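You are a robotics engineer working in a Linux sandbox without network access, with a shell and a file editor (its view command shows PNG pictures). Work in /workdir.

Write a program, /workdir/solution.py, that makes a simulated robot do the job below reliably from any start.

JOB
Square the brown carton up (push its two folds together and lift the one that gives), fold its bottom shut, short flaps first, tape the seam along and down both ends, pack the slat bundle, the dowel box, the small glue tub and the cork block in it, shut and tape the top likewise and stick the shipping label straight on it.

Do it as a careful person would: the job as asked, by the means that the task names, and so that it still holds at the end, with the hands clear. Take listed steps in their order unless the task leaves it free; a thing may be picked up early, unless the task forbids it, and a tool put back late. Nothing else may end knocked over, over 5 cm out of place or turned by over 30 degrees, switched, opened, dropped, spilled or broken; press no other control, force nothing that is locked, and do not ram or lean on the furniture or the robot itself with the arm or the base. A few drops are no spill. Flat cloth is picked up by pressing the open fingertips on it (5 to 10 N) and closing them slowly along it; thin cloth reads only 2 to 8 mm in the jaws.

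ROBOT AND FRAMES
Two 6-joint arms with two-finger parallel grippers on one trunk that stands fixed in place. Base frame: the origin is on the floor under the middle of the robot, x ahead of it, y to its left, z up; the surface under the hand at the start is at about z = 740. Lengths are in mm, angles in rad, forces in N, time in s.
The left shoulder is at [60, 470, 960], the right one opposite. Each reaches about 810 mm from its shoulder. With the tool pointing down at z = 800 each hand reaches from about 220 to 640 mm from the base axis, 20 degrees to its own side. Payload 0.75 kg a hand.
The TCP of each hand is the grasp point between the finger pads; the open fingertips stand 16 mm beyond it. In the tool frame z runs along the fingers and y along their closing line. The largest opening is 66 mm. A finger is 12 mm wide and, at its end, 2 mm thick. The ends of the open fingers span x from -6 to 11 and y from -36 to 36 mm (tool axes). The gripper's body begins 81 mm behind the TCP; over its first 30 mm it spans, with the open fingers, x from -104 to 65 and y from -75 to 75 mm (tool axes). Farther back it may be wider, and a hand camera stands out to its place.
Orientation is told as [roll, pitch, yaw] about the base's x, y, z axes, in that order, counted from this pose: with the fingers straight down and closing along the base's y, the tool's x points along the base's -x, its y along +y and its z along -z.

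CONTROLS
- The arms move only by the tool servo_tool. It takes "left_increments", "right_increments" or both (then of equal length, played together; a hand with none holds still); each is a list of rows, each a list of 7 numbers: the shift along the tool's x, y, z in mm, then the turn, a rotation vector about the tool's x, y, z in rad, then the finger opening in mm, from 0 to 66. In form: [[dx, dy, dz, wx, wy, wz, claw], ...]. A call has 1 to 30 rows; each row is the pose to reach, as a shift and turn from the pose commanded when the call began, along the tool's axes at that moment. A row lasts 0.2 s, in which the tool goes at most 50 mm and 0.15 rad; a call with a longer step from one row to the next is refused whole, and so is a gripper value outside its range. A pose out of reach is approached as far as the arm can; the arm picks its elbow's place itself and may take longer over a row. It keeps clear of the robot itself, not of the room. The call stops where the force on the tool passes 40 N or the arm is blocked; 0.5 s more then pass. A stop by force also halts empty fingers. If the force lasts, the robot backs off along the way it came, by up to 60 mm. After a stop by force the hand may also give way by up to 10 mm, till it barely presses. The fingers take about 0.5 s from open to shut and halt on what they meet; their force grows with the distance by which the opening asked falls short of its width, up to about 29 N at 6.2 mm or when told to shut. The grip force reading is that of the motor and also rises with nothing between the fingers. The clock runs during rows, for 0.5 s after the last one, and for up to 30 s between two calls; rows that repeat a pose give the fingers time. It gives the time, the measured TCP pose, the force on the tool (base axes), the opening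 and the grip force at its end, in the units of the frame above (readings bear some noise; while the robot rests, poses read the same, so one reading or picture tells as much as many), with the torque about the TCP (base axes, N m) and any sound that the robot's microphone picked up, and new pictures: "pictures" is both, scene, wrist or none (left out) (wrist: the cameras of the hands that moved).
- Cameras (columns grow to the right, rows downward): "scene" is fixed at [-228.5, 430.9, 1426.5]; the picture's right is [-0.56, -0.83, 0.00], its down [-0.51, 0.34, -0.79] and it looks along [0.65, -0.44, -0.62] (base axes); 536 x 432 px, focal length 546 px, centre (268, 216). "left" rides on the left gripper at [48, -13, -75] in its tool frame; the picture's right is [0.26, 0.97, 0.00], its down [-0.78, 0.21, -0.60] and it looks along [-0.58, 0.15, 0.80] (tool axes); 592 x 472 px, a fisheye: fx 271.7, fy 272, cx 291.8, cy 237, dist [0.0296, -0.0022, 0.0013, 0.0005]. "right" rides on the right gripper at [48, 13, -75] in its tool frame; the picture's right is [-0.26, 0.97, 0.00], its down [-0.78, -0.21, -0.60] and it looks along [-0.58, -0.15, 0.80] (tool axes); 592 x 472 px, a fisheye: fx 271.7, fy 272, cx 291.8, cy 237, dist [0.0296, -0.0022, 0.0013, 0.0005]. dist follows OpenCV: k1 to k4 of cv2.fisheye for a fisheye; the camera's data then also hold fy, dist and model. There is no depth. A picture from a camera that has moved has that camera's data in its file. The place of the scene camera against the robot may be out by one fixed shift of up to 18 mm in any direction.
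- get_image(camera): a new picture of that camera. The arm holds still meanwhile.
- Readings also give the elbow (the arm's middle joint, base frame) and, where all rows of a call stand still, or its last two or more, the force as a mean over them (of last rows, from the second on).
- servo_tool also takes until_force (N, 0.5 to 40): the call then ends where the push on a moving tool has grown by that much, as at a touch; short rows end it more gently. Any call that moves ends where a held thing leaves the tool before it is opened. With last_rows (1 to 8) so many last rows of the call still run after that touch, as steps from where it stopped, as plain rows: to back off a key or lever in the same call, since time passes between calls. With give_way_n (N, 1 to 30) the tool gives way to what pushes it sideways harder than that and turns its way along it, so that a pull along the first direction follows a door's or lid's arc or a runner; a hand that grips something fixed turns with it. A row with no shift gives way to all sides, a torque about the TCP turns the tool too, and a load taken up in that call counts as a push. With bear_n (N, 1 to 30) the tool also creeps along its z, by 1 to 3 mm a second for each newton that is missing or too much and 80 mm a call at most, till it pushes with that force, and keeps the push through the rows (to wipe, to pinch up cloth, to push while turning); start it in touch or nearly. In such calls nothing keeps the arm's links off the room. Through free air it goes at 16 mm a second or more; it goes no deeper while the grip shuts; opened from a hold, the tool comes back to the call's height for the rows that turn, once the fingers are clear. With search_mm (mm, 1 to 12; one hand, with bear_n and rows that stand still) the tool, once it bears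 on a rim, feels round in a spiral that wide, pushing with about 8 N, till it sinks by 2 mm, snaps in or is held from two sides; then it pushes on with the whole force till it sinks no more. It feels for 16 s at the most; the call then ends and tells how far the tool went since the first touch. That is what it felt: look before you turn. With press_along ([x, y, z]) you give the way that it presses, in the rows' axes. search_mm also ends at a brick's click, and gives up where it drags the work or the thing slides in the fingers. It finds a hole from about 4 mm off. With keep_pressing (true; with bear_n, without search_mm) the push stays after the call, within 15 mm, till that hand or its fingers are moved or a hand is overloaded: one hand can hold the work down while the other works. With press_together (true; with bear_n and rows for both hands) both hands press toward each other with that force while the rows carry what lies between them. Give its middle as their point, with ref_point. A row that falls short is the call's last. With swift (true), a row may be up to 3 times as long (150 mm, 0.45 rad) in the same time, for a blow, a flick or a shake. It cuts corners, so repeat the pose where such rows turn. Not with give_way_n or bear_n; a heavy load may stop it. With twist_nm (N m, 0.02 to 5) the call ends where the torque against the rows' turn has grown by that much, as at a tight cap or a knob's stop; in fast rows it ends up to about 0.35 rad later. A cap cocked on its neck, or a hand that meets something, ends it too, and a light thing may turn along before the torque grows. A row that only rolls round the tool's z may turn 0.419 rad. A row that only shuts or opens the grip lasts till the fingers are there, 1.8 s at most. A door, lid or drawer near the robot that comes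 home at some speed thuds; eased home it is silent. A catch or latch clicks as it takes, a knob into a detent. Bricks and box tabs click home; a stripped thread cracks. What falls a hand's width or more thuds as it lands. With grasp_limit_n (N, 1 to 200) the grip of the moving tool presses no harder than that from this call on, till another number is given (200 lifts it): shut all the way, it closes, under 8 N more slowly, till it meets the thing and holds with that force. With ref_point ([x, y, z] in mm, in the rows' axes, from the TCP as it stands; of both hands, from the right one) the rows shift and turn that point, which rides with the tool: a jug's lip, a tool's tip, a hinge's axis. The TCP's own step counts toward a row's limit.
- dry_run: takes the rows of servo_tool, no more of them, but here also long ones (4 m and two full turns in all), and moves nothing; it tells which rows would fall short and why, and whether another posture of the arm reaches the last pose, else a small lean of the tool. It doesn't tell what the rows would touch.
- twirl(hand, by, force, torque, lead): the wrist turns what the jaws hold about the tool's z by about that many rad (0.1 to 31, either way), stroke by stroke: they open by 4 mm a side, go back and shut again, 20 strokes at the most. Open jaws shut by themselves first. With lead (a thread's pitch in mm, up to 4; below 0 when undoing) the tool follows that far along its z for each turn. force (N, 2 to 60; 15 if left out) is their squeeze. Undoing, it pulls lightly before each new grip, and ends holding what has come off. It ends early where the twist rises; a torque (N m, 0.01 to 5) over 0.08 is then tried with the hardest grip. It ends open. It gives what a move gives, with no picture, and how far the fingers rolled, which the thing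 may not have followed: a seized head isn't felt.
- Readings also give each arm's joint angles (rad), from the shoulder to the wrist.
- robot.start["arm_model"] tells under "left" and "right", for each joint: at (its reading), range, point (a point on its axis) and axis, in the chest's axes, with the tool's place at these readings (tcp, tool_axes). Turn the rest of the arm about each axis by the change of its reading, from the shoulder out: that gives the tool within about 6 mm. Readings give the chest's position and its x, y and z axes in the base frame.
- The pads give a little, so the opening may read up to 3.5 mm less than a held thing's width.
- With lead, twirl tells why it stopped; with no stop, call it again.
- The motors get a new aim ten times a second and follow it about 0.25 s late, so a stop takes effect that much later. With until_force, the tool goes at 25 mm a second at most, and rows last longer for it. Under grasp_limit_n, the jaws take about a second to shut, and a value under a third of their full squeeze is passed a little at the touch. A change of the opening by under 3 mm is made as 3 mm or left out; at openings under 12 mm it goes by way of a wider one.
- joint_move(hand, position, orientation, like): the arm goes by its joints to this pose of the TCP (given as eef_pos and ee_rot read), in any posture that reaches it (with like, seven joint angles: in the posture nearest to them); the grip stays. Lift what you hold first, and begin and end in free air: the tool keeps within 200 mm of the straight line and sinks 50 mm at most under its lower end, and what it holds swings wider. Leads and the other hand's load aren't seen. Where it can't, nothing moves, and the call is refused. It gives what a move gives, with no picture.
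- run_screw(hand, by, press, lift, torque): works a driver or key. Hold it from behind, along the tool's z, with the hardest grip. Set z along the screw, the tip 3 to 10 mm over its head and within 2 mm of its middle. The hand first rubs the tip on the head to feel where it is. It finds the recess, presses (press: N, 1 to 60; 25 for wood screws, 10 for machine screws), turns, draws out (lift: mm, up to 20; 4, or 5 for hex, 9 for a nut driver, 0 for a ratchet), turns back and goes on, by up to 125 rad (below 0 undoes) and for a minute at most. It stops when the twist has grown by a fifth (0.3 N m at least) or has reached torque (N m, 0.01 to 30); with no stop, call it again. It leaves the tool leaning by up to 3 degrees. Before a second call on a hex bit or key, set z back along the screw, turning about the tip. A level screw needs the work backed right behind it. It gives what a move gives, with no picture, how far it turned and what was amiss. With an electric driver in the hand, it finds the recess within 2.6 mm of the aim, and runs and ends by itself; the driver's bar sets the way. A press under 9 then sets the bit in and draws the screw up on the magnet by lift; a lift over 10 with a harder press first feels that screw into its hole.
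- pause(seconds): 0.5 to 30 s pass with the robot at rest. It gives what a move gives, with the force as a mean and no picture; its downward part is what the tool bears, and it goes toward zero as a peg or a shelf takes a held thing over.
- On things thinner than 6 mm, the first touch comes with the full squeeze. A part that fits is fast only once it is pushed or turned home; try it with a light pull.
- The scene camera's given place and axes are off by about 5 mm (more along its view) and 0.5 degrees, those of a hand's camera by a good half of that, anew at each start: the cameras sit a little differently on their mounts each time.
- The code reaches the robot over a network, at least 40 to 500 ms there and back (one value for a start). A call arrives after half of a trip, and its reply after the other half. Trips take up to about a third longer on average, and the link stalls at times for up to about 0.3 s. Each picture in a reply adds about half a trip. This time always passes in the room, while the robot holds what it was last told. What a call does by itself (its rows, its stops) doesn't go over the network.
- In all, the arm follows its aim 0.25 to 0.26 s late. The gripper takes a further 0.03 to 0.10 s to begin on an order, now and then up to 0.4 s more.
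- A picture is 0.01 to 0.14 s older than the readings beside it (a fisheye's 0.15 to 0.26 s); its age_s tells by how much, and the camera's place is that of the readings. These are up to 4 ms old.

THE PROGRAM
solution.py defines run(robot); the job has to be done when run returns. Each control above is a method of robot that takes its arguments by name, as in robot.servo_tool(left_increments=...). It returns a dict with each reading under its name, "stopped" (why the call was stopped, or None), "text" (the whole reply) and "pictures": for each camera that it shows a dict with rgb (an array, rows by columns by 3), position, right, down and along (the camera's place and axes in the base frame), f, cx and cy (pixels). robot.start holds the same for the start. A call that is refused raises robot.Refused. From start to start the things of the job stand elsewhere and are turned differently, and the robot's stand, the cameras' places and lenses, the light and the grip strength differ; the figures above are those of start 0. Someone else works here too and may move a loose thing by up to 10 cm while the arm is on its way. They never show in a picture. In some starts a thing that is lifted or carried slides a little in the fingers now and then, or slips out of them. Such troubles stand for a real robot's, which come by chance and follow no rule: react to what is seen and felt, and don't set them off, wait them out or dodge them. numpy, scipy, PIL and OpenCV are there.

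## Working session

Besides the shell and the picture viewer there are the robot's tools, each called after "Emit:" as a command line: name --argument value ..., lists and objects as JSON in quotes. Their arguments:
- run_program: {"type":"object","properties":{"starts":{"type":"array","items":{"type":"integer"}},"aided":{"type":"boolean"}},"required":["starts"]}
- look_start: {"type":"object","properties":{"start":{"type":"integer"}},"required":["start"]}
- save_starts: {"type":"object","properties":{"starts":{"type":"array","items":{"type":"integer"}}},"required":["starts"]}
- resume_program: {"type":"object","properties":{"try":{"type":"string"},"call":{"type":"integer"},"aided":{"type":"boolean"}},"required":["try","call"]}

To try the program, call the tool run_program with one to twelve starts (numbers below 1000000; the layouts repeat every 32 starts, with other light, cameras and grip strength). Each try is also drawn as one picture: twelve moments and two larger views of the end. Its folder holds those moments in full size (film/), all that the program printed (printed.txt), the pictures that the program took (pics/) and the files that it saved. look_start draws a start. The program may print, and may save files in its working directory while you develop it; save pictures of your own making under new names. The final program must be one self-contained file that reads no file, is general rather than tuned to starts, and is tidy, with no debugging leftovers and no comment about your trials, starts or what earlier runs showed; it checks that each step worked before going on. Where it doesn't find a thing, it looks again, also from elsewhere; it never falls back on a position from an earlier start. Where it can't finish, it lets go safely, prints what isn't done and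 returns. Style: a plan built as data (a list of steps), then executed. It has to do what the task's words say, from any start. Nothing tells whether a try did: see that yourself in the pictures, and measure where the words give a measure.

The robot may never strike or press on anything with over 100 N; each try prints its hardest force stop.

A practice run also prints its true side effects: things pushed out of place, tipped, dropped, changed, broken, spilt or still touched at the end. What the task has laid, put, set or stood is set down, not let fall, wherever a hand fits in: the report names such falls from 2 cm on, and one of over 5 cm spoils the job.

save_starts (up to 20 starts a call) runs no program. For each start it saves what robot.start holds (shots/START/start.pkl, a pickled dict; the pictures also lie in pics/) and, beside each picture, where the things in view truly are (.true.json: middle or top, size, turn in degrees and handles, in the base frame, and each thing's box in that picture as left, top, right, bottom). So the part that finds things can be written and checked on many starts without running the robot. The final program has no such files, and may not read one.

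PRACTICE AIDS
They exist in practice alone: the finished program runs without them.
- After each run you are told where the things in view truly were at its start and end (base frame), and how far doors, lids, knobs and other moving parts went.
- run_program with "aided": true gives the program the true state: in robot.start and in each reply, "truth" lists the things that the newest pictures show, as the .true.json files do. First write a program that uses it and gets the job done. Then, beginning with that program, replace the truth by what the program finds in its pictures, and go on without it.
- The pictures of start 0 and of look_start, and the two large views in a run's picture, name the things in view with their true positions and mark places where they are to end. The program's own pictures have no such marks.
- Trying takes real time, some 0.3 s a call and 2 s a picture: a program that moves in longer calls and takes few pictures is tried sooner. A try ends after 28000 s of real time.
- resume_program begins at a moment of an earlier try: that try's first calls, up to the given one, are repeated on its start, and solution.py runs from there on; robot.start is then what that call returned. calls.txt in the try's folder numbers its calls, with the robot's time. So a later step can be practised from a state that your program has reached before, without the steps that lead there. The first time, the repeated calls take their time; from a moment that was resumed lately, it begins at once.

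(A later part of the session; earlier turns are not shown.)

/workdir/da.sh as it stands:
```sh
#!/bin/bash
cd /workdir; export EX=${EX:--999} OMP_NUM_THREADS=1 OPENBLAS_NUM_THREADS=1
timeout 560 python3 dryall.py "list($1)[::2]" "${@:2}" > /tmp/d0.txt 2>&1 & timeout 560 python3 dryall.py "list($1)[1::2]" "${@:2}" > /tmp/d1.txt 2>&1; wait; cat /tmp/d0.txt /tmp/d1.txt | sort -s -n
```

```bash
cd /workdir; python3 f.py 90
```

```text
==090_start18
<survey 44>; spot slat 8.0 610., 415., 45; gr slat 45.6 22.7 0.1 -0.1 0.5; G#63 slat 14 0.42 d 2 1 -2 r -0.4 2.8 1.1 w45.6 true 2 0 0; down -2 -2 2 | 1 0 1; spot gun -1.3 630., -240., -15; gr gun 21.8 32.8 -0.4 1.2 -0.8; G#88 gun 98 0.78 d 1 1 -2 r -0.2 4 0.5 w21.8 true 1 2 -1; down -1 1 -1 | 3 2 5; <make_room 97>; slide 170; touch -0.2 0.9; contact 0.4 20.5; R 95 4 -2 3; -2 1 4; 423 46 821 y-106 c94 0 0 0 0; <square_up 131>; <stand_up 153>; ALL DONE 135

==090_start30
<survey 44>; spot gun 10.0 530., -265., 0; gr gun 21.8 30.0 0.6 1.4 -0.8; G#65 gun 99 0.76 d 0 2 -1 r 0.8 1.5 1.9 w21.7 true 1 1 -1; down 0 0 -1 | 2 0 3; <make_room 77>; touch 1.6 3.4; contact -0.1 21.8; <swivel 100>; touch 1.3 1.4; contact 0.7 22.6; R 95 2 -2 2; -2 1 3; 383 43 821 y-91 c92 0 0 0 0; <square_up 129>; <stand_up 149>; ALL DONE 63

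==090_start33
<survey 44>; spot gun 9.1 505., -290., 30; gr gun 21.8 25.8 -0.8 0.2 -0.3; G#60 gun 93 0.78 d 3 1 -5 r 0.9 3.6 0.7 w21.8 true 1 1 -3; down -2 -2 2 | 1 0 1; <make_room 67>; touch 2.3 2.6; contact 2.4 47.2; touch 2.1 2.3; contact -0.4 18.3; <swivel 109>; touch 0.9 1.0; contact 0.2 19.4; R 95 3 -2 4; -1 1 1; 378 -13 822 y-92 c94 0 0 0 0; <square_up 137>; <stand_up 159>; ALL DONE 142

==090_start37
<survey 44>; spot slat 8.0 585., 465., 90; gr slat 45.4 24.5 -0.3 -2 -0.9; G#65 slat 79 0.70 d 2 1 -1 r -0.1 0.9 1.8 w45.4 true 2 1 1; down 0 -2 0 | 0 1 0; spot gun 3.8 655., -140., 30; gr gun 21.7 27.9 0.1 -0.3 -0.1; G#90 gun 86 0.68 d 0 1 -2 r 0.6 0.5 0.2 w21.7 true -2 2 -1; down 0 0 1 | 0 0 0; <make_room 100>; touch 2.6 4.4; contact 0.4 18.2; <swivel 121>; touch 2.6 3.3; contact 0.6 19.6; C#140 52 0.42 412 172 761 y-93 c12 0 0 -1 0 e1.9; R 95 2 -2 2; -4 3 5; 412 117 821 y-94 c94 0 0 0 0; <square_up 151>; <stand_up 173>; ALL DONE 78
```

```bash
cd /workdir && ls && wc -l src/*.py && cat mk.sh dc.sh
```

```text
__pycache__
cal1.py
cal2.py
cal3.py
cal4.py
cal5.py
cols.py
ct.py
da.sh
dc.sh
design.py
design2.py
design3.py
dev
dry.py
dryall.py
extra.json
f.py
id1.py
mk.sh
mont.py
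o.sh
o2.py
ob.pkl
off.py
ortho.py
out.sh
pics
pl.py
plane.py
pt1.py
pt2.py
pt2d.py
pt3.py
py
runs
shots
solution.py
src
start0
sub.py
tipfit.py
v
   131 src/a_geom.py
   291 src/b_robot.py
   123 src/c_view.py
   184 src/d_plan.py
    98 src/e_things.py
   258 src/f_moves.py
   236 src/g_sight.py
   135 src/h_state.py
   729 src/i_steps.py
    72 src/j_main.py
  2257 total
#!/bin/bash
cd /workdir; cat src/*.py dev/devtools.py $(for f in "$@"; do echo dev/$f.py; done) > solution.py; python3 -m py_compile solution.py
#!/bin/bash
/workdir/da.sh "$@" | sed 's/slide 130//; s/style [0-9]* [0-9]*//g; s/ (array([^)]*), [-0-9]*)//g; s/  */ /g' | awk '{o=$1; for(i=2;i<=NF;i++) if ($i !~ /^[0-9]+$/ || $i<2) o=o" "$i; print o}' | sed 's/\( |[0-9]*:\)* |/ |/g' | cut -c1-220
```

```bash
cd /workdir && cat src/a_geom.py src/b_robot.py
```

```text
"""Squares up, tapes, packs, shuts and labels a carton with two arms.

Lengths are in mm and all poses are 4 x 4 matrices in the robot's base frame.
"""
import itertools
import re
from functools import partial

import cv2
import numpy as np
from scipy.optimize import least_squares

X, Y, Z = np.eye(3)
DOWN = np.diag([-1.0, 1.0, -1.0])


class Failure(Exception):
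    """A step cannot be completed."""


class Refusal(Failure):
    """The robot did not accept a call."""


class Slip(Failure):
    """What a hand held has left it."""


def require(fact, complaint):
    if not fact:
        raise Failure(complaint)


# ---------------------------------------------------------------- geometry

def vec(*a):
    return np.array(a, float)


def norm(v):
    return np.linalg.norm(v, axis=-1)


def unit(v):
    v = np.asarray(v, float)
    return v / np.maximum(norm(v), 1e-12)[..., None]


def wrap(a, period=2 * np.pi):
    return (a + period / 2) % period - period / 2


def cosd(a):
    return np.cos(np.radians(a))


def sind(a):
    return np.sin(np.radians(a))


def from_rotvec(w):
    return cv2.Rodrigues(np.asarray(w, float))[0]


def rotvec(R):
    return cv2.Rodrigues(np.ascontiguousarray(R[:3, :3]))[0].ravel()


def rot(axis, degrees):
    return from_rotvec(unit(axis) * np.radians(degrees))


def pose(p=(0, 0, 0), R=np.eye(3)):
    T = np.eye(4)
    T[:3, :3], T[:3, 3] = R, p
    return T


def shift(*p):
    return pose(np.hstack(p))


def turn(axis, degrees, about=(0, 0, 0)):
    R = rot(axis, degrees)
    return pose(about - R @ about, R)


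def nudge(x):
    """A small motion: three shifts in mm and three turns in degrees."""
    return pose(x[:3], from_rotvec(np.radians(x[3:6])))


def inv(T):
    return pose(-T[:3, :3].T @ T[:3, 3], T[:3, :3].T)


def apply(T, P):
    return np.asarray(P, float) @ T[:3, :3].T + T[:3, 3]


def blend(A, B, t):
    w = rotvec(A[:3, :3].T @ B[:3, :3])
    return pose(A[:3, 3] + t * (B[:3, 3] - A[:3, 3]), A[:3, :3] @ from_rotvec(w * t))


def gap(A, B):
    """Distance and angle (degrees) between two poses."""
    return norm(A[:3, 3] - B[:3, 3]), np.degrees(norm(rotvec(inv(A) @ B)))


def axes(z, x=None, y=None):
    """The rotation with this z axis whose x (or y) axis is nearest to the one given."""
    z = unit(z)
    y = unit(np.cross(z, x)) if y is None else unit(np.cross(z, np.cross(y, z)))
    return np.c_[np.cross(y, z), y, z]


def heading(v):
    return np.degrees(np.arctan2(v[1], v[0]))


def planar(x, y, yaw, z=0.0):
    return pose((x, y, z), rot(Z, yaw))


def padded(lists):
    """The lists, brought to one length by repeating their last entries."""
    lists = list(map(list, lists))
    return [entries + entries[-1:] * (max(map(len, lists)) - len(entries)) for entries in lists]


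# ---------------------------------------------------------------- robot

TIP = 16.0


def tip_at(p, R):
    """The tool pose that puts the fingertips' midpoint at p."""
    return pose(p, R) @ shift(0, 0, -TIP)


class Arm:
    """Kinematics, calibration and the commanded and measured state of one arm."""

    JOINTS = [0, 1, 3, 4, 5, 6]
    SAG = vec(0.7, 0.15, 0.165, 0.7, 0.45, 3.0)  # degrees per N m
    FRICTION = vec(0.29, 0.15, 0.34, 0.11, 0.03, 0.22)  # degrees
    LOAD_FRICTION = vec(0, 0.075, 0.035, 0, 0.15, 0)  # degrees per N m

    def __init__(self, name, start):
        self.name, self.side = name, 1 if name == "left" else -1
        model = start["arm_model"][name]
        at, points, dirs, self.limits = (np.array(model[k], float)[self.JOINTS]
                                         for k in ("at", "point", "axis", "range"))
        self.shoulder = points[1] + np.round(start["chest position"])
        upper = points[2] - points[1]
        self.upper, self.fore = norm(upper), norm(points[4] - points[2])
        self.hand = norm(model["tcp"] - points[4])
        self.crank = np.arctan2(upper @ np.cross(dirs[1], Z), upper[2]) - at[1]
        s = np.sign(dirs[0, 2])
        self.signs = vec(s, 1, 1, s, 1, s)
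        self.offset, self.rise = np.zeros(6), 0 * Z
        self.read(start)
        self.mount = inv(self.reading) @ camera_pose(start["pictures"][name])
        self.mount_error = np.eye(4)
        self.load, self.cargo = (0.0, vec(0, 0, 0)), np.zeros((0, 4))
        self.opening = float(np.clip(self.width, 0, 66))
        self.resync()

    def read(self, reply):
        get = lambda key: np.array(reply[f"{self.name}_{key}"], float)
        roll, pitch, yaw = np.degrees(get("ee_rot"))
        self.reading = pose(get("eef_pos") + self.rise, rot(Z, yaw) @ rot(Y, pitch) @ rot(X, roll) @ DOWN)
        self.joints = get("joint angles")[self.JOINTS]
        self.force, self.torque = get("contact_force"), get("ft_torque")
        self.width, self.squeeze = float(get("width")), float(get("gripper_force"))

    def resync(self):
        """Takes the place where the arm is as the place where it is meant to be."""
        self.q, self.aim = self.joints + self.offset, self.now
        self.trim, self.drag, self.sent = np.zeros(6), np.zeros(6), self.q
        self.command, self.synced = self.reading, False
        self.push = np.zeros(3)

    def motor_pose(self, q):
        """The pose to ask for so that, sagging and dragging, the joints come to q."""
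        T, points, dirs = self.chain(q)
        masses = ((1, 0.8, 0.3 * points[1] + 0.7 * points[2]), (2, 0.73, 0.37 * points[2] + 0.63 * points[4]),
                  (5, 0.7, apply(T, (-10, 0, -110))), (5, self.load[0], apply(T, self.load[1])))
        weight = np.zeros(6)
        for last, kg, centre in masses:
            lever = (centre - points)[:last + 1]
            weight[:last + 1] += 0.00981 * kg * (lever[:, 0] * dirs[:last + 1, 1] - lever[:, 1] * dirs[:last + 1, 0])
        weight -= 0.001 * (np.cross(apply(T, Z * TIP) - points, self.push) * dirs).sum(1)
        q = q + self.trim
        self.drag, self.sent = np.clip(self.drag + (q - self.sent) / 0.001, -1, 1), q
        friction = (self.FRICTION + self.LOAD_FRICTION * abs(weight)) * self.drag
        return self.fk(q - self.offset + np.radians(friction - self.SAG * weight))

    def corrected(self, reading, joints, offset):
        return self.fk(joints + offset) @ inv(self.fk(joints)) @ reading

    @property
    def now(self):
        return self.corrected(self.reading, self.joints, self.offset)

    def chain(self, q):
        """The tool pose, a point on each joint's axis and these axes."""
        R, p, points, dirs = np.eye(3), self.shoulder, [], []
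        links = (0 * Z, self.upper * vec(np.sin(self.crank), 0, np.cos(self.crank)),
                 0 * Z, self.fore * Z, 0 * Z, self.hand * Z)
        for angle, sign, about_z, link in zip(q * self.signs, self.signs, (1, 0, 0, 1, 0, 1), links):
            c, s = np.cos(angle), np.sin(angle)
            points.append(p)
            dirs.append(R[:, 1 + about_z] * sign)
            R = R @ (((c, -s, 0), (s, c, 0), (0, 0, 1)) if about_z else ((c, 0, s), (0, 1, 0), (-s, 0, c)))
            p = p + R @ link
        return pose(p, R), np.array(points), np.array(dirs)

    def fk(self, q):
        return self.chain(q)[0]

    def jacobian(self, q):
        T, points, dirs = self.chain(q)
        return T, np.r_[np.cross(dirs, T[:3, 3] - points).T, dirs.T]

    def slack(self, q):
        """How far (rad) the nearest joint is from its limit."""
        return min((q - self.offset - self.limits[:, 0]).min(), (self.limits[:, 1] - q + self.offset).min())

    def postures(self, T):
        """All joint angles within the limits that reach this pose."""
        w = T[:3, 3] - T[:3, 2] * self.hand - self.shoulder
        c = (w @ w - self.upper ** 2 - self.fore ** 2) / (2 * self.upper * self.fore)
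        if abs(c) > 1:
            return []
        bend, waist = np.arccos(c), np.arctan2(w[1], w[0])
        lean = np.arctan2(np.hypot(w[0], w[1]), w[2]) - np.arctan2(self.fore * np.sin(bend), self.upper + self.fore * c)
        M = (from_rotvec(Z * waist) @ from_rotvec(Y * (lean + bend))).T @ T[:3, :3]
        a, b, d = np.arctan2(M[1, 2], M[0, 2]), np.arccos(np.clip(M[2, 2], -1, 1)), np.arctan2(M[2, 1], -M[2, 0])
        found = [vec(waist, lean - self.crank, bend + self.crank, *wrist) * self.signs
                 for wrist in ((a, b, d), (wrap(a + np.pi), -b, wrap(d + np.pi)))]
        return [q for q in found if self.slack(q) > 0]

    def follow(self, T, q):
        """The joint angles for a pose close to that of q."""
        weights = vec(1, 1, 1, 200, 200, 200)
        for _ in range(30):
            at, J = self.jacobian(q)
            miss = np.r_[T[:3, 3] - at[:3, 3], rotvec(T[:3, :3] @ at[:3, :3].T)] * weights
            if norm(miss) < 0.2:
                break
            J = J * weights[:, None]
            q = q + np.linalg.solve(J.T @ J + 30 * np.eye(6), J.T @ miss)
        if norm(miss) > 3 or self.slack(q) < 0:
            raise Failure(f"the {self.name} hand cannot reach {T[:3, 3].round()} {q.round(2)}")
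        return q

    def line(self, q, T, steps):
        qs, start = [q], self.fk(q)
        for t in steps:
            qs.append(self.follow(blend(start, T, t), qs[-1]))
        return qs


class Robot:
    """Moves both arms to true poses and takes pictures whose cameras are placed truly."""

    def __init__(self, link):
        self.link, self.heard = link, ""
        self.left, self.right = Arm("left", link.start), Arm("right", link.start)
        self.arms = (self.left, self.right)
        self.scene_pose = camera_pose(link.start["pictures"]["scene"])

    def other(self, arm):
        return self.right if arm is self.left else self.left

    def call(self, control, **arguments):
        try:
            reply = getattr(self.link, control)(**arguments)
        except self.link.Refused as refusal:
            raise Refusal(str(refusal)) from refusal
        self.heard += "".join(line for line in reply["text"].splitlines() if line.startswith("heard"))
        if "left_eef_pos" in reply:
            for arm in self.arms:
                arm.read(reply)
        return reply

    def look(self, arm=None):
        name = arm.name if arm else "scene"
        picture = self.call("get_image", camera=name)["pictures"][name]
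        if arm is None:
            return View(picture, self.scene_pose)
        reading = shift(arm.rise) @ camera_pose(picture)
        return View(picture, arm.corrected(reading, arm.joints, arm.offset) @ arm.mount_error, arm, reading)

    def level(self, rise):
        """From now on adds this shift to all places of the arms and the cameras."""
        self.scene_pose = shift(rise) @ self.scene_pose
        for arm in self.arms:
            arm.rise, arm.shoulder = arm.rise + rise, arm.shoulder + rise
            arm.reading, arm.command, arm.aim = shift(rise) @ (arm.reading, arm.command, arm.aim)

    def stop_of(self, reply):
        """Raises if a call was stopped, unless only a flap left the gap between the fingers of an empty hand."""
        stopped = reply["stopped"] or ("out of reach" if "out of reach" in reply["text"] else "")
        if stopped and not any(f"({arm.name} hand): the held thing" in stopped for arm in self.arms if not arm.load[0]):
            for arm in self.arms:
                arm.resync()
            raise (Slip if "the held thing" in stopped else Failure)(stopped)
        return stopped

    def jump(self, arm, q):
        """Moves by an absolute order, after which the commanded pose is known exactly."""
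        arm.trim = np.zeros(6)
        T = arm.motor_pose(q)
        R = T[:3, :3] @ DOWN
        angles = vec(np.arctan2(R[2, 1], R[2, 2]), -np.arcsin(R[2, 0]), np.arctan2(R[1, 0], R[0, 0]))
        reply = self.call("joint_move", hand=arm.name, position=(T[:3, 3] - arm.rise).tolist(),
                          orientation=angles.tolist(), like=np.insert(q, 2, 0).tolist())
        arm.command, arm.q, arm.aim, arm.synced = T, q, arm.fk(q), True
        if self.stop_of(reply):
            self.sync(self.other(arm), arm)

    def sync(self, *arms):
        """Restores the commanded poses, which a stop has changed."""
        for arm in arms:
            try:
                self.jump(arm, arm.q)
            except Refusal:
                arm.command, arm.synced = arm.reading, True

    def play(self, tracks, **options):
        """Runs rows of (joint angles, opening, push) for one or both arms."""
        tracks = dict(zip(tracks, padded(tracks.values())))
        self.sync(*(arm for arm in tracks if not arm.synced))
        while any(tracks.values()):
            arguments, ends, done = dict(options), {}, 30
            for arm, rows in tracks.items():
                increments = arguments[arm.name + "_increments"] = []
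                for arm.q, arm.opening, arm.push in rows[:done]:
                    ends[arm] = arm.motor_pose(arm.q)
                    step = inv(arm.command) @ ends[arm]
                    increments.append([*step[:3, 3].tolist(), *rotvec(step).tolist(), float(arm.opening)])
            try:
                reply = self.call("servo_tool", **arguments)
            except Refusal:
                for arm in tracks:
                    arm.resync()
                raise
            for arm in tracks:
                arm.command, arm.aim = ends[arm], arm.fk(arm.q)
            if self.stop_of(reply):
                row = re.search(r"row (\d+)", reply["stopped"])
                done = max(min(int(row[1]) if row else done, len(increments)) - 1, 0)
                for arm, rows in tracks.items():
                    arm.q, arm.opening, arm.push = rows[done]
                self.sync(*self.arms)
            tracks = {arm: rows[done:] for arm, rows in tracks.items()}

    def move(self, paths, step=30.0, hold=0, **options):
        """Moves along straight lines through waypoints: a pose, an opening, a push (N) or a tuple of these."""
        tracks = {arm: [(arm.q, arm.opening, arm.push)] for arm in paths}
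        for waypoints in zip(*padded(paths.values())):
            legs, n = {}, 1
            for arm, waypoint in zip(paths, waypoints):
                q, opening, push = tracks[arm][-1]
                goal = [opening, push, arm.fk(q)]
                for part in waypoint if isinstance(waypoint, tuple) else (waypoint,):
                    goal[np.ndim(part)] = part
                lengths = vec(*gap(arm.fk(q), goal[2]), norm(goal[1] - push)) / (step, min(6.0, step / 2), 3)
                legs[arm], n = goal, max(n, int(np.ceil(lengths.max() - 0.05)))
            while True:
                steps = np.arange(1, n + 1) / n
                qs = {arm: arm.line(tracks[arm][-1][0], goal[2], steps) for arm, goal in legs.items()}
                if n > 100 or max(abs(np.diff(q, axis=0)).max() for q in qs.values()) < 0.2:
                    break
                n *= 2
            for arm, (opening, push, _) in legs.items():
                before = tracks[arm][-1][2]
                tracks[arm] += [(q, opening, before + t * (push - before)) for q, t in zip(qs[arm][1:], steps)]
        return self.play({arm: rows[1:] + rows[-1:] * hold for arm, rows in tracks.items()}, **options)

    def go(self, arm, *waypoints, **options):
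        return self.move({arm: waypoints}, **options)

    def swing(self, routes, hold=0, step=34.0):
        """Moves by the joints through lists of joint angles."""
        tracks = {}
        for arm, route in routes.items():
            rows, q = [], arm.q
            for goal in route:
                samples = [arm.fk(q + (goal - q) * t) for t in np.linspace(0, 1, 11)]
                worst = np.max([gap(a, b) for a, b in zip(samples, samples[1:])], axis=0) * 10
                n = int(max(worst[0] / step, worst[1] / 6.0, abs(goal - q).max() / 0.14)) + 1
                rows += [(q + (goal - q) * i / n, arm.opening, arm.push) for i in range(1, n + 1)]
                q = goal
            tracks[arm] = rows + rows[-1:] * hold
        return self.play(tracks)

    def flip(self, arm, q):
        """Bends the wrist through its straight posture to the other side."""
        try:
            self.jump(arm, q)
        except Refusal:
            self.swing({arm: [q]}, hold=2)
        if arm.joints[4] * q[4] < 0:
            arm.resync()
            raise Failure(f"the {arm.name} wrist has not flipped")

    def settle(self, *arms, within=1.5):
        """Trims the commands until the soft joints hold the tools where they are meant to be."""
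        for _ in range(4):
            off = [arm for arm in arms if max(gap(arm.now, arm.aim) / vec(1, 0.7)) > within]
            if not off:
                break
            for arm in off:
                miss = arm.q - arm.follow(arm.now, arm.q)
                arm.trim = np.clip(arm.trim + np.clip(miss, -0.025, 0.025), -0.06, 0.06)
            self.play({arm: [(arm.q, arm.opening, arm.push)] * 2 for arm in off})
```

```bash
cd /workdir && ./mk.sh rep y1 && (./dc.sh 'range(32)' > /tmp/dc.txt 2>&1 &) ; cat src/c_view.py src/d_plan.py src/e_things.py
```

```text
# ---------------------------------------------------------------- cameras

def camera_pose(picture):
    R = np.c_[picture["right"], picture["down"], picture["along"]]
    return pose(picture["position"], from_rotvec(rotvec(R)))


class View:
    """A picture together with its camera's lens and pose."""

    def __init__(self, picture, T, arm=None, reading=None):
        self.rgb, self.T, self.arm = np.asarray(picture["rgb"], np.uint8), T, arm
        self.focal = vec(picture["f"], picture.get("fy", picture["f"]))
        self.centre = vec(picture["cx"], picture["cy"]) - 0.5
        self.fisheye = np.r_[picture["dist"][::-1], 1] if picture.get("model") == "fisheye" else None
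        self.reading, self.joints = reading, arm and arm.joints
        self.robot_balls = self.shades = self.colours = None

    @property
    def eye(self):
        return self.T[:3, 3]

    def project(self, P):
        q = (np.asarray(P, float) - self.eye) @ self.T[:3, :3]
        if self.fisheye is None:
            scale = 1 / np.maximum(q[..., 2], 1e-3)
        else:
            r = norm(q[..., :2]) + 1e-9
            angle = np.arctan2(r, q[..., 2])
            scale = angle * np.polyval(self.fisheye, angle ** 2) / r
        return self.centre + self.focal * q[..., :2] * scale[..., None]

    def frames(self, P):
        uv = self.project(P)
        return (uv > 3).all(-1) & (uv + 4 < self.rgb.shape[1::-1]).all(-1) & (norm(uv - self.centre) < 1.15 * self.focal[0])

    def past_robot(self, P):
        """By how much the lines of sight to these points miss the robot and what it holds."""
        centres, radii, sight = self.robot_balls[:, :3] - self.eye, self.robot_balls[:, 3], P - self.eye
        nearest = np.clip(sight @ centres.T / norm(sight)[:, None] ** 2, 0, 1)[..., None] * sight[:, None]
        return (norm(nearest - centres) - radii)[:, norm(centres) > radii + 15].min(1)

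    def own_rays(self, uv):
        xy = (np.asarray(uv, float) - self.centre) / self.focal
        r = norm(xy)[..., None] + 1e-9
        angle = np.arctan(r)
        if self.fisheye is not None:
            for _ in range(8):
                angle = r / np.polyval(self.fisheye, angle ** 2)
        return np.concatenate([xy / r * np.sin(angle), np.cos(angle)], -1)

    def rays(self, uv):
        return self.own_rays(uv) @ self.T[:3, :3].T

    def on_plane(self, uv, z):
        v = self.rays(uv)
        return self.eye + v * ((z - self.eye[2]) / v[..., 2])[..., None]

    def features(self):
        """Rays (camera axes) and descriptors of corners away from the dark robot."""
        dark = (cv2.GaussianBlur(self.rgb, (0, 0), 1).max(2) < 70).astype(np.uint8)
        dark = cv2.dilate(cv2.morphologyEx(dark, cv2.MORPH_OPEN, np.ones((7, 7))), np.ones((13, 13)))
        sift = cv2.SIFT_create(nfeatures=900, contrastThreshold=0.015)
        spots, codes = sift.detectAndCompute(cv2.cvtColor(self.rgb, cv2.COLOR_RGB2GRAY), 1 - dark)
        fine = [i for i, spot in enumerate(spots) if spot.size < 9]
        if len(fine) < 2:
            return np.eye(3), np.zeros((3, 128))
        uv = np.array([spots[i].pt for i in fine]) - 0.25
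        return self.own_rays(uv), np.sqrt(codes[fine] / codes[fine].sum(1, keepdims=True))


def match_views(views):
    """Pairs of rays that see the same corner, with the numbers of their views."""
    features = [view.features() for view in views]
    pairs = []
    for i, (rays_i, codes_i) in enumerate(features):
        for j, (rays_j, codes_j) in enumerate(features[:i]):
            likeness = codes_i @ codes_j.T
            best = likeness.argmax(1)
            second, first = np.partition(likeness, -2, axis=1)[:, -2:].T
            mutual = likeness.argmax(0)[best] == np.arange(len(best))
            good = mutual & (1 - first < 0.5 * (1 - second)) & (first > 0.93)
            pairs += [(i, j, *a, *b) for a, b in zip(rays_i[good], rays_j[best[good]])]
    pairs = np.reshape(pairs, (-1, 8))
    return pairs[:, 0].astype(int), pairs[:, 1].astype(int), pairs[:, 2:5], pairs[:, 5:]


def calibrate(robot, views):
    """Finds joint offsets and camera mounts that make the views agree; gives the count of matches."""
    first, second, rays_a, rays_b = match_views(views)
    spread = np.r_[np.tile([1, 1, 1, 3, 2, 3, 2, 2, 4, 0.25, 0.25, 0.25], 2), 12, 12, 12, 0.5, 0.5, 0.5]

    def place(view, x):
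        if view.arm is None:
            return robot.scene_pose @ nudge(x[24:])
        y = x[:12] if view.arm is robot.left else x[12:24]
        return view.arm.corrected(view.reading, view.joints, np.radians(y[:6])) @ nudge(y[6:])

    def misses(x):
        T = np.array([place(view, x) for view in views])
        a = np.einsum("nij,nj->ni", T[first, :3, :3], rays_a)
        b = np.einsum("nij,nj->ni", T[second, :3, :3], rays_b)
        base = T[first, :3, 3] - T[second, :3, 3]
        na, nb = np.cross(base, a), np.cross(base, b)
        return 272 * (na * b).sum(1) / np.sqrt((na ** 2 + nb ** 2).sum(1) + 1)

    x = np.zeros(len(spread))
    for scale in (20, 10, 5, 3, 2, 1.2, 0.8, 0.6, 0.5, 0.5, 0.5, 0.5):
        miss = misses(x)
        J = np.array([misses(x + 0.01 * e) - miss for e in np.eye(len(x))]).T / 0.01
        JW = J.T / (scale ** 2 + miss ** 2) / 4
        x -= np.linalg.solve(JW @ J + np.diag(spread ** -2.0), JW @ miss + x / spread ** 2)
    agreed = abs(misses(x)) < 0.8
    for view, T in [(view, place(view, x)) for view in views]:
        view.T = T
    robot.scene_pose = robot.scene_pose @ nudge(x[24:])
    for arm, y in zip(robot.arms, (x[:12], x[12:24])):
        arm.q = arm.q - arm.offset + np.radians(y[:6])
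        arm.offset, arm.mount_error, arm.aim, arm.sent = np.radians(y[:6]), nudge(y[6:]), arm.fk(arm.q), arm.q
    seen = np.bincount(np.r_[first[agreed], second[agreed]], minlength=len(views))
    return min(sum(n for n, view in zip(seen, views) if view.arm is arm) for arm in robot.arms)



# ---------------------------------------------------------------- planning

HOME = vec(0.15, -0.26, 2.0, 0, 1.2, 0.14)
TABLE = 740.0
PLATFORM = (shift(0, 0, 735), vec(370, 1400, 200))
TABLE_TOP = (shift(700, 0, TABLE - 50), vec(1050, 2400, 100))


class Solids:
    """A set of boxes, each given as the pose of its middle and its size."""

    def __init__(self, boxes):
        self.T = np.reshape([inv(T) for T, _ in boxes], (-1, 4, 4))
        self.half = np.reshape([size for _, size in boxes], (-1, 1, 3)) / 2

    def local(self, points):
        return points @ self.T[:, :3, :3].transpose(0, 2, 1) + self.T[:, None, :3, 3]

    def distance(self, balls):
        """The least distance from the balls to the boxes."""
        out = abs(self.local(balls[:, :3])) - self.half
        return (norm(np.maximum(out, 0)) + np.minimum(out.max(2), 0) - balls[:, 3]).min(initial=np.inf)

    def hide(self, points, eye):
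        """Which points lie behind a box, as seen from the eye."""
        start = self.local(points)
        way = self.local(eye[None]) - start + 1e-9
        enter, leave = ((side * np.sign(way) * (self.half - 0.1) - start) / way for side in (-1, 1))
        return (np.maximum(enter.max(2), 0) < np.minimum(leave.min(2), 1)).any(0)


class Scene(Solids):
    """All that an arm keeps clear of. At work its fingers may touch the table and the carton, but no other thing."""

    def __init__(self, work, others):
        super().__init__([PLATFORM, TABLE_TOP, *work, *others])
        self.others = Solids(others)

    def clearance(self, balls):
        return min(self.others.distance(balls[:len(FINGER_BALLS)]), self.distance(balls[len(FINGER_BALLS):]))


def placed(T, balls):
    return np.c_[apply(T, balls[:, :3]), balls[:, 3]]


def ball_distance(a, b):
    return (norm(a[:, None, :3] - b[:, :3]) - a[:, None, 3] - b[:, 3]).min()


HAND_BALLS = np.array([(x, y, z, 12) for x, z in ((-15, -93), (15, -93), (-20, -112), (20, -112))
                       for y in (-64, -42, -20, 0, 20, 42, 64)]
                      + [(x, y, z, 21) for x, z in ((-77, -112), (-92, -117)) for y in (-7, 7)]
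                      + [(-48, 0, -126, 20), (52, 9, -78, 15), (52, -9, -78, 15), (40, 0, -96, 18)]
                      + [(0, 0, z, 34) for z in (-125, -160, -200)], float)
FINGER_BALLS = np.array([(x * (5 + 0.13 * d), y * (1 + 0.185 * d), TIP - d, 1 + 0.185 * min(d, 70))
                         for d in (3, 9, 17, 27, 40, 56, 78) for x in (-1, 1) for y in (-1, 1)])


def hand_balls(T, opening):
    """Balls that fill the hand, those of the fingers first."""
    return placed(T, np.r_[FINGER_BALLS + np.outer(np.sign(FINGER_BALLS[:, 1]), (0, opening / 2, 0, 0)), HAND_BALLS])


def arm_balls(arm, q, opening):
    T, points, _ = arm.chain(q)
    links = np.r_[np.linspace(points[4], points[2], 8)[1:], np.linspace(points[2], points[1], 6)[1:4]]
    return np.r_[hand_balls(T, opening), np.c_[links, [34] * 5 + [42] * 5]]


def loaded_balls(arm, q, opening):
    return np.r_[arm_balls(arm, q, opening), placed(arm.fk(q), arm.cargo)]


def ease(arm, q):
    """How far a posture is from joint limits and singularities, on the scale of a clearance in mm."""
    return min(120 * arm.slack(q) - 4, 60 * abs(q[4]) - 8, 50 * q[2] - 8)


def continued(arm, q, T, depth=3):
    """The posture that a straight move from q to the pose ends in, if there is one."""
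    ends = [end for end in arm.postures(T) if end[4] * q[4] > 0 and ease(arm, end) > 0]
    if not ends or abs(ends[0] - q).max() < 0.7:
        return ends[0] if ends else None
    halfway = continued(arm, q, blend(arm.fk(q), T, 0.5), depth - 1) if depth else None
    return None if halfway is None else continued(arm, halfway, T, depth - 1)


def rate(arm, path, scenes):
    """The best margin with which the arm can follow these waypoints, and its postures on the way."""
    best = (-np.inf, None)
    for q in arm.postures(path[0][0]):
        qs = [q]
        while len(qs) < len(path) and qs[-1] is not None:
            qs.append(continued(arm, qs[-1], path[len(qs)][0]))
        if qs[-1] is not None:
            margins = [(ease(arm, q), scene.clearance(arm_balls(arm, q, waypoint[1])))
                       for q, waypoint, scene in zip(qs, path, itertools.cycle(scenes))]
            best = max(best, (np.min(margins) + 0.02 * np.min(margins, 0).sum(), qs), key=lambda b: b[0])
    return best


def choose(options, scenes, beside=None, enough=20.0):
    """Picks one of its paths for each arm; earlier paths win if their margin is enough.

    Gives the margin and {arm: (number of the path, postures)}. An arm that stays where it is may be named as beside.
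    """
    ranked = []
    for arm, paths in options.items():
        rated = [rate(arm, path, scenes) for path in paths]
        rated = [(min(m, enough) - 2 * i / len(paths), i, qs) for i, (m, qs) in enumerate(rated) if qs]
        ranked.append([(m, i, qs, [loaded_balls(arm, q, w[1]) for q, w in zip(qs, paths[i])])
                       for m, i, qs in sorted(rated, key=lambda r: -r[0])[:12]])
    best = (-np.inf, None)
    for combination in sorted(itertools.product(*ranked), key=lambda c: sorted(-r[0] for r in c)[::-1]):
        margin, tracks = min(r[0] for r in combination), [r[3] for r in combination]
        if margin <= best[0]:
            break
        if beside:
            tracks.append([loaded_balls(beside, beside.q, beside.width)])
        if len(tracks) > 1:
            margin = min(margin, min(map(ball_distance, *padded(tracks))) - 8)
        if margin > best[0]:
            best = (margin, {arm: r[1:3] for arm, r in zip(options, combination)})
    return best


def legs(a, b):
    """The postures from a to b; where the wrist flips over, its middle joint moves alone."""
    if a[4] * b[4] > 0:
        return [a, b]
    straight = a + (b - a) * a[4] / (a[4] - b[4])
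    return [a, *(straight + np.copysign(0.3, end[4]) * np.eye(6)[4] for end in (a, b)), b]


def route(robot, arm, goal, scene, attempt):
    """Postures by way of which the arm and its cargo get to the goal without touching anything."""
    other = robot.other(arm)
    others = loaded_balls(other, other.q, other.width)

    def clearance(q):
        balls = loaded_balls(arm, q, arm.width)
        return min(scene.distance(balls), ball_distance(balls, others) - 8)

    ends = [(q, clearance(q) - 1) for q in (arm.q, goal)]

    def free(a, b):
        stops = legs(a, b)
        steps = np.concatenate([np.linspace(p, q, int(abs(q - p).max() / 0.04) + 2) for p, q in zip(stops, stops[1:])])
        return all(clearance(q) > min(20, *(c + 15 * abs(q - end).max() for end, c in ends))
                   for q in (*steps[3::6], *steps))

    def length(via):
        return abs(np.diff([arm.q, *via, goal], axis=0) * (2, 2, 2, 1, 1, 0.5)).max(1).sum()

    def stopover(t, size):
        q = arm.q + (goal - arm.q) * t + size * dice.normal((0, -0.3, -0.1, 0, 0, 0), 0.3)
        q[4] = np.copysign(max(abs(q[4]), 0.35), goal[4] if goal[4] * arm.q[4] > 0 else q[4])
        return np.clip(q, arm.limits[:, 0] + 0.2, arm.limits[:, 1] - 0.2)

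    if attempt == 0 and free(arm.q, goal):
        return [goal]
    dice = np.random.default_rng(attempt)
    detours = [[stopover(t, size) for t in ts]
               for size in dice.uniform(0.2, 1.8, 250) + 0.2 * attempt for ts in ([dice.uniform(size=6)], [0, 1])]
    for via in sorted(detours, key=length):
        if all(map(free, [arm.q, *via], [*via, goal])):
            return [*via, goal]
    return None


def travel(robot, arm, goal, scene):
    """Takes the arm through free air to a posture."""
    if arm.push.any():
        robot.go(arm, 0 * Z)
    postures = next(filter(None, (route(robot, arm, goal, scene, attempt) for attempt in range(4))), None)
    require(postures, f"the {arm.name} arm finds no free way")
    for posture in postures:
        for q in legs(arm.q, posture)[1:]:
            if q[4] * arm.q[4] < 0:
                robot.flip(arm, q)
            else:
                robot.swing({arm: [q]})


# ---------------------------------------------------------------- things

LENGTH, WIDTH, HEIGHT, FLAP, BOARD = 220.0, 150.0, 91.0, 75.0, 3.5
CORNERS = np.array(list(itertools.product((-0.5, 0.5), repeat=3)))
ROLLER = vec(141.5, -51, 0)
GUN_HOLD = pose((-44, -17, 3), axes(vec(1, 0, -1), y=-Y))
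GUN_BALLS = np.array([(35 + 32 * cosd(a), 8 + 32 * sind(a), 0, 32) for a in range(0, 360, 60)]
                     + [(138, -48, 0, 26), (120, -25, 0, 28), (85, -25, 0, 36)])
LABEL_BALLS = np.array([(0, 20, -20, 50.0)])
SIZES = dict(slat=vec(140, 46, 30), dowel=vec(85, 52, 34), tub=vec(55, 55, 34), cork=vec(90, 50, 28))
SHAPES = dict(gun=[((35, 8, 0), (112, 76, 58)), ((35, 8, 0), (76, 112, 58)), ((112, -34, 0), (88, 62, 58)),
                   ((-86, -17, -7), (135, 22, 42)), ((-20, -9, -25), (36, 62, 8))],
              feeder=[((0, 14, -37), (120, 146, 76))], label=[((0, 0, 0), (76, 114, 0))],
              leaflet=[((97 + 19 * i, 0, 29 + 67 * i), (194 - 38 * i, 420, 67)) for i in range(4)])
WEIGHTS = dict(slat=0.1, dowel=0.08, tub=0.08, cork=0.04, gun=0.42, label=0.002)
GRIP_WIDTHS = dict(slat=45, dowel=51, tub=54, cork=49, gun=21)
SQUEEZES = dict(slat=25, dowel=10, tub=10, cork=10, gun=200)


def boxes_of(name, T):
    """The boxes that a thing at this pose fills."""
    return [(T @ shift(*middle), vec(*size)) for middle, size in SHAPES.get(name) or [((0, 0, 0), SIZES[name])]]


def box_balls(size):
    """Balls that roughly fill a box."""
    radius = size.min() / 2
    rows = [np.linspace(radius - side / 2, side / 2 - radius, int(side / radius)) for side in size]
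    return np.array([(*p, radius + 2) for p in itertools.product(*rows)])


def balls_of(name, T):
    return np.concatenate([placed(middle, box_balls(np.maximum(size, 30))) for middle, size in boxes_of(name, T)])


class Carton:
    """The carton's middle (x along its length, z toward the end being worked on) and the angles of its creases."""

    def __init__(self, T, corner=2.0, flaps=np.zeros(8)):
        self.T, self.corner, self.flaps = T, corner, np.array(flaps, float)

    def changed(self, **state):
        return Carton(**{**vars(self), **state})

    def folded(self, far, back=0, front=0, nearer=None):
        """The same carton with its upper flaps at these angles; the short ones are the far and the nearer one."""
        return self.changed(flaps=np.r_[back, far, front, nearer or far, self.flaps[4:]])

    @property
    def shut(self):
        return self.flaps[[0, 2]].min() > 75

    @property
    def trapped(self):
        """Whether a long flap leans over the short ones far enough to keep them down."""
        return self.flaps[[0, 2]].max() > 26

    def holds(self, T, height):
        """Whether a pose is between the walls and at most this high above their middle."""
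        return (abs(apply(inv(self.T), T[:3, 3])) < (LENGTH / 2, WIDTH / 2, height)).all()

    def turned_over(self):
        """The same carton, told from its other end."""
        return Carton(self.T @ turn(X, 180), 180 - self.corner, self.flaps[[6, 5, 4, 7, 2, 1, 0, 3]])

    def turned_round(self):
        """The same carton, told with its x axis the other way."""
        return Carton(self.T @ turn(Z, 180), self.corner, self.flaps[[2, 3, 0, 1, 6, 7, 4, 5]])

    def walls(self):
        """For each wall the middle of its inner face, with y pointing outward, and its length."""
        along, across = LENGTH / 2 * X, WIDTH / 2 * vec(cosd(self.corner), sind(self.corner), 0)
        corners = [along + across, along - across, -along - across, -along + across]
        return [(self.T @ pose((a + b) / 2, axes(Z, x=b - a)), norm(b - a))
                for a, b in zip(np.roll(corners, 1, 0), corners)]

    def hinge(self, i):
        """The middle of an upper flap's crease, with the axes of its wall."""
        return self.walls()[i][0] @ shift(0, BOARD / 2, HEIGHT / 2 - BOARD * (i % 2))

    def hull(self):
        """The upright box around the carton."""
        frame = planar(0, 0, heading(self.T[:3, 0]))
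        corners = np.concatenate([apply(inv(frame) @ T, CORNERS * size) for T, size in self.boxes()])
        return frame @ shift((corners.min(0) + corners.max(0)) / 2), np.ptp(corners, axis=0)

    def boxes(self):
        """The four walls, the four upper flaps and the four lower flaps."""
        walls, flaps = [], ([], [])
        for i, (T, length) in enumerate(self.walls()):
            middle, height = T @ shift(0, BOARD / 2, 0), HEIGHT - 2 * BOARD * (i % 2)
            walls.append((middle, vec(length, BOARD, height)))
            for end, up in enumerate((1, -1)):
                hinge = middle @ pose(Z * up * height / 2, rot(X, up * self.flaps[4 * end + i]))
                flaps[end].append((hinge @ shift(0, 0, up * FLAP / 2), vec(length - 6, BOARD, FLAP)))
        return walls + flaps[0] + flaps[1]
```

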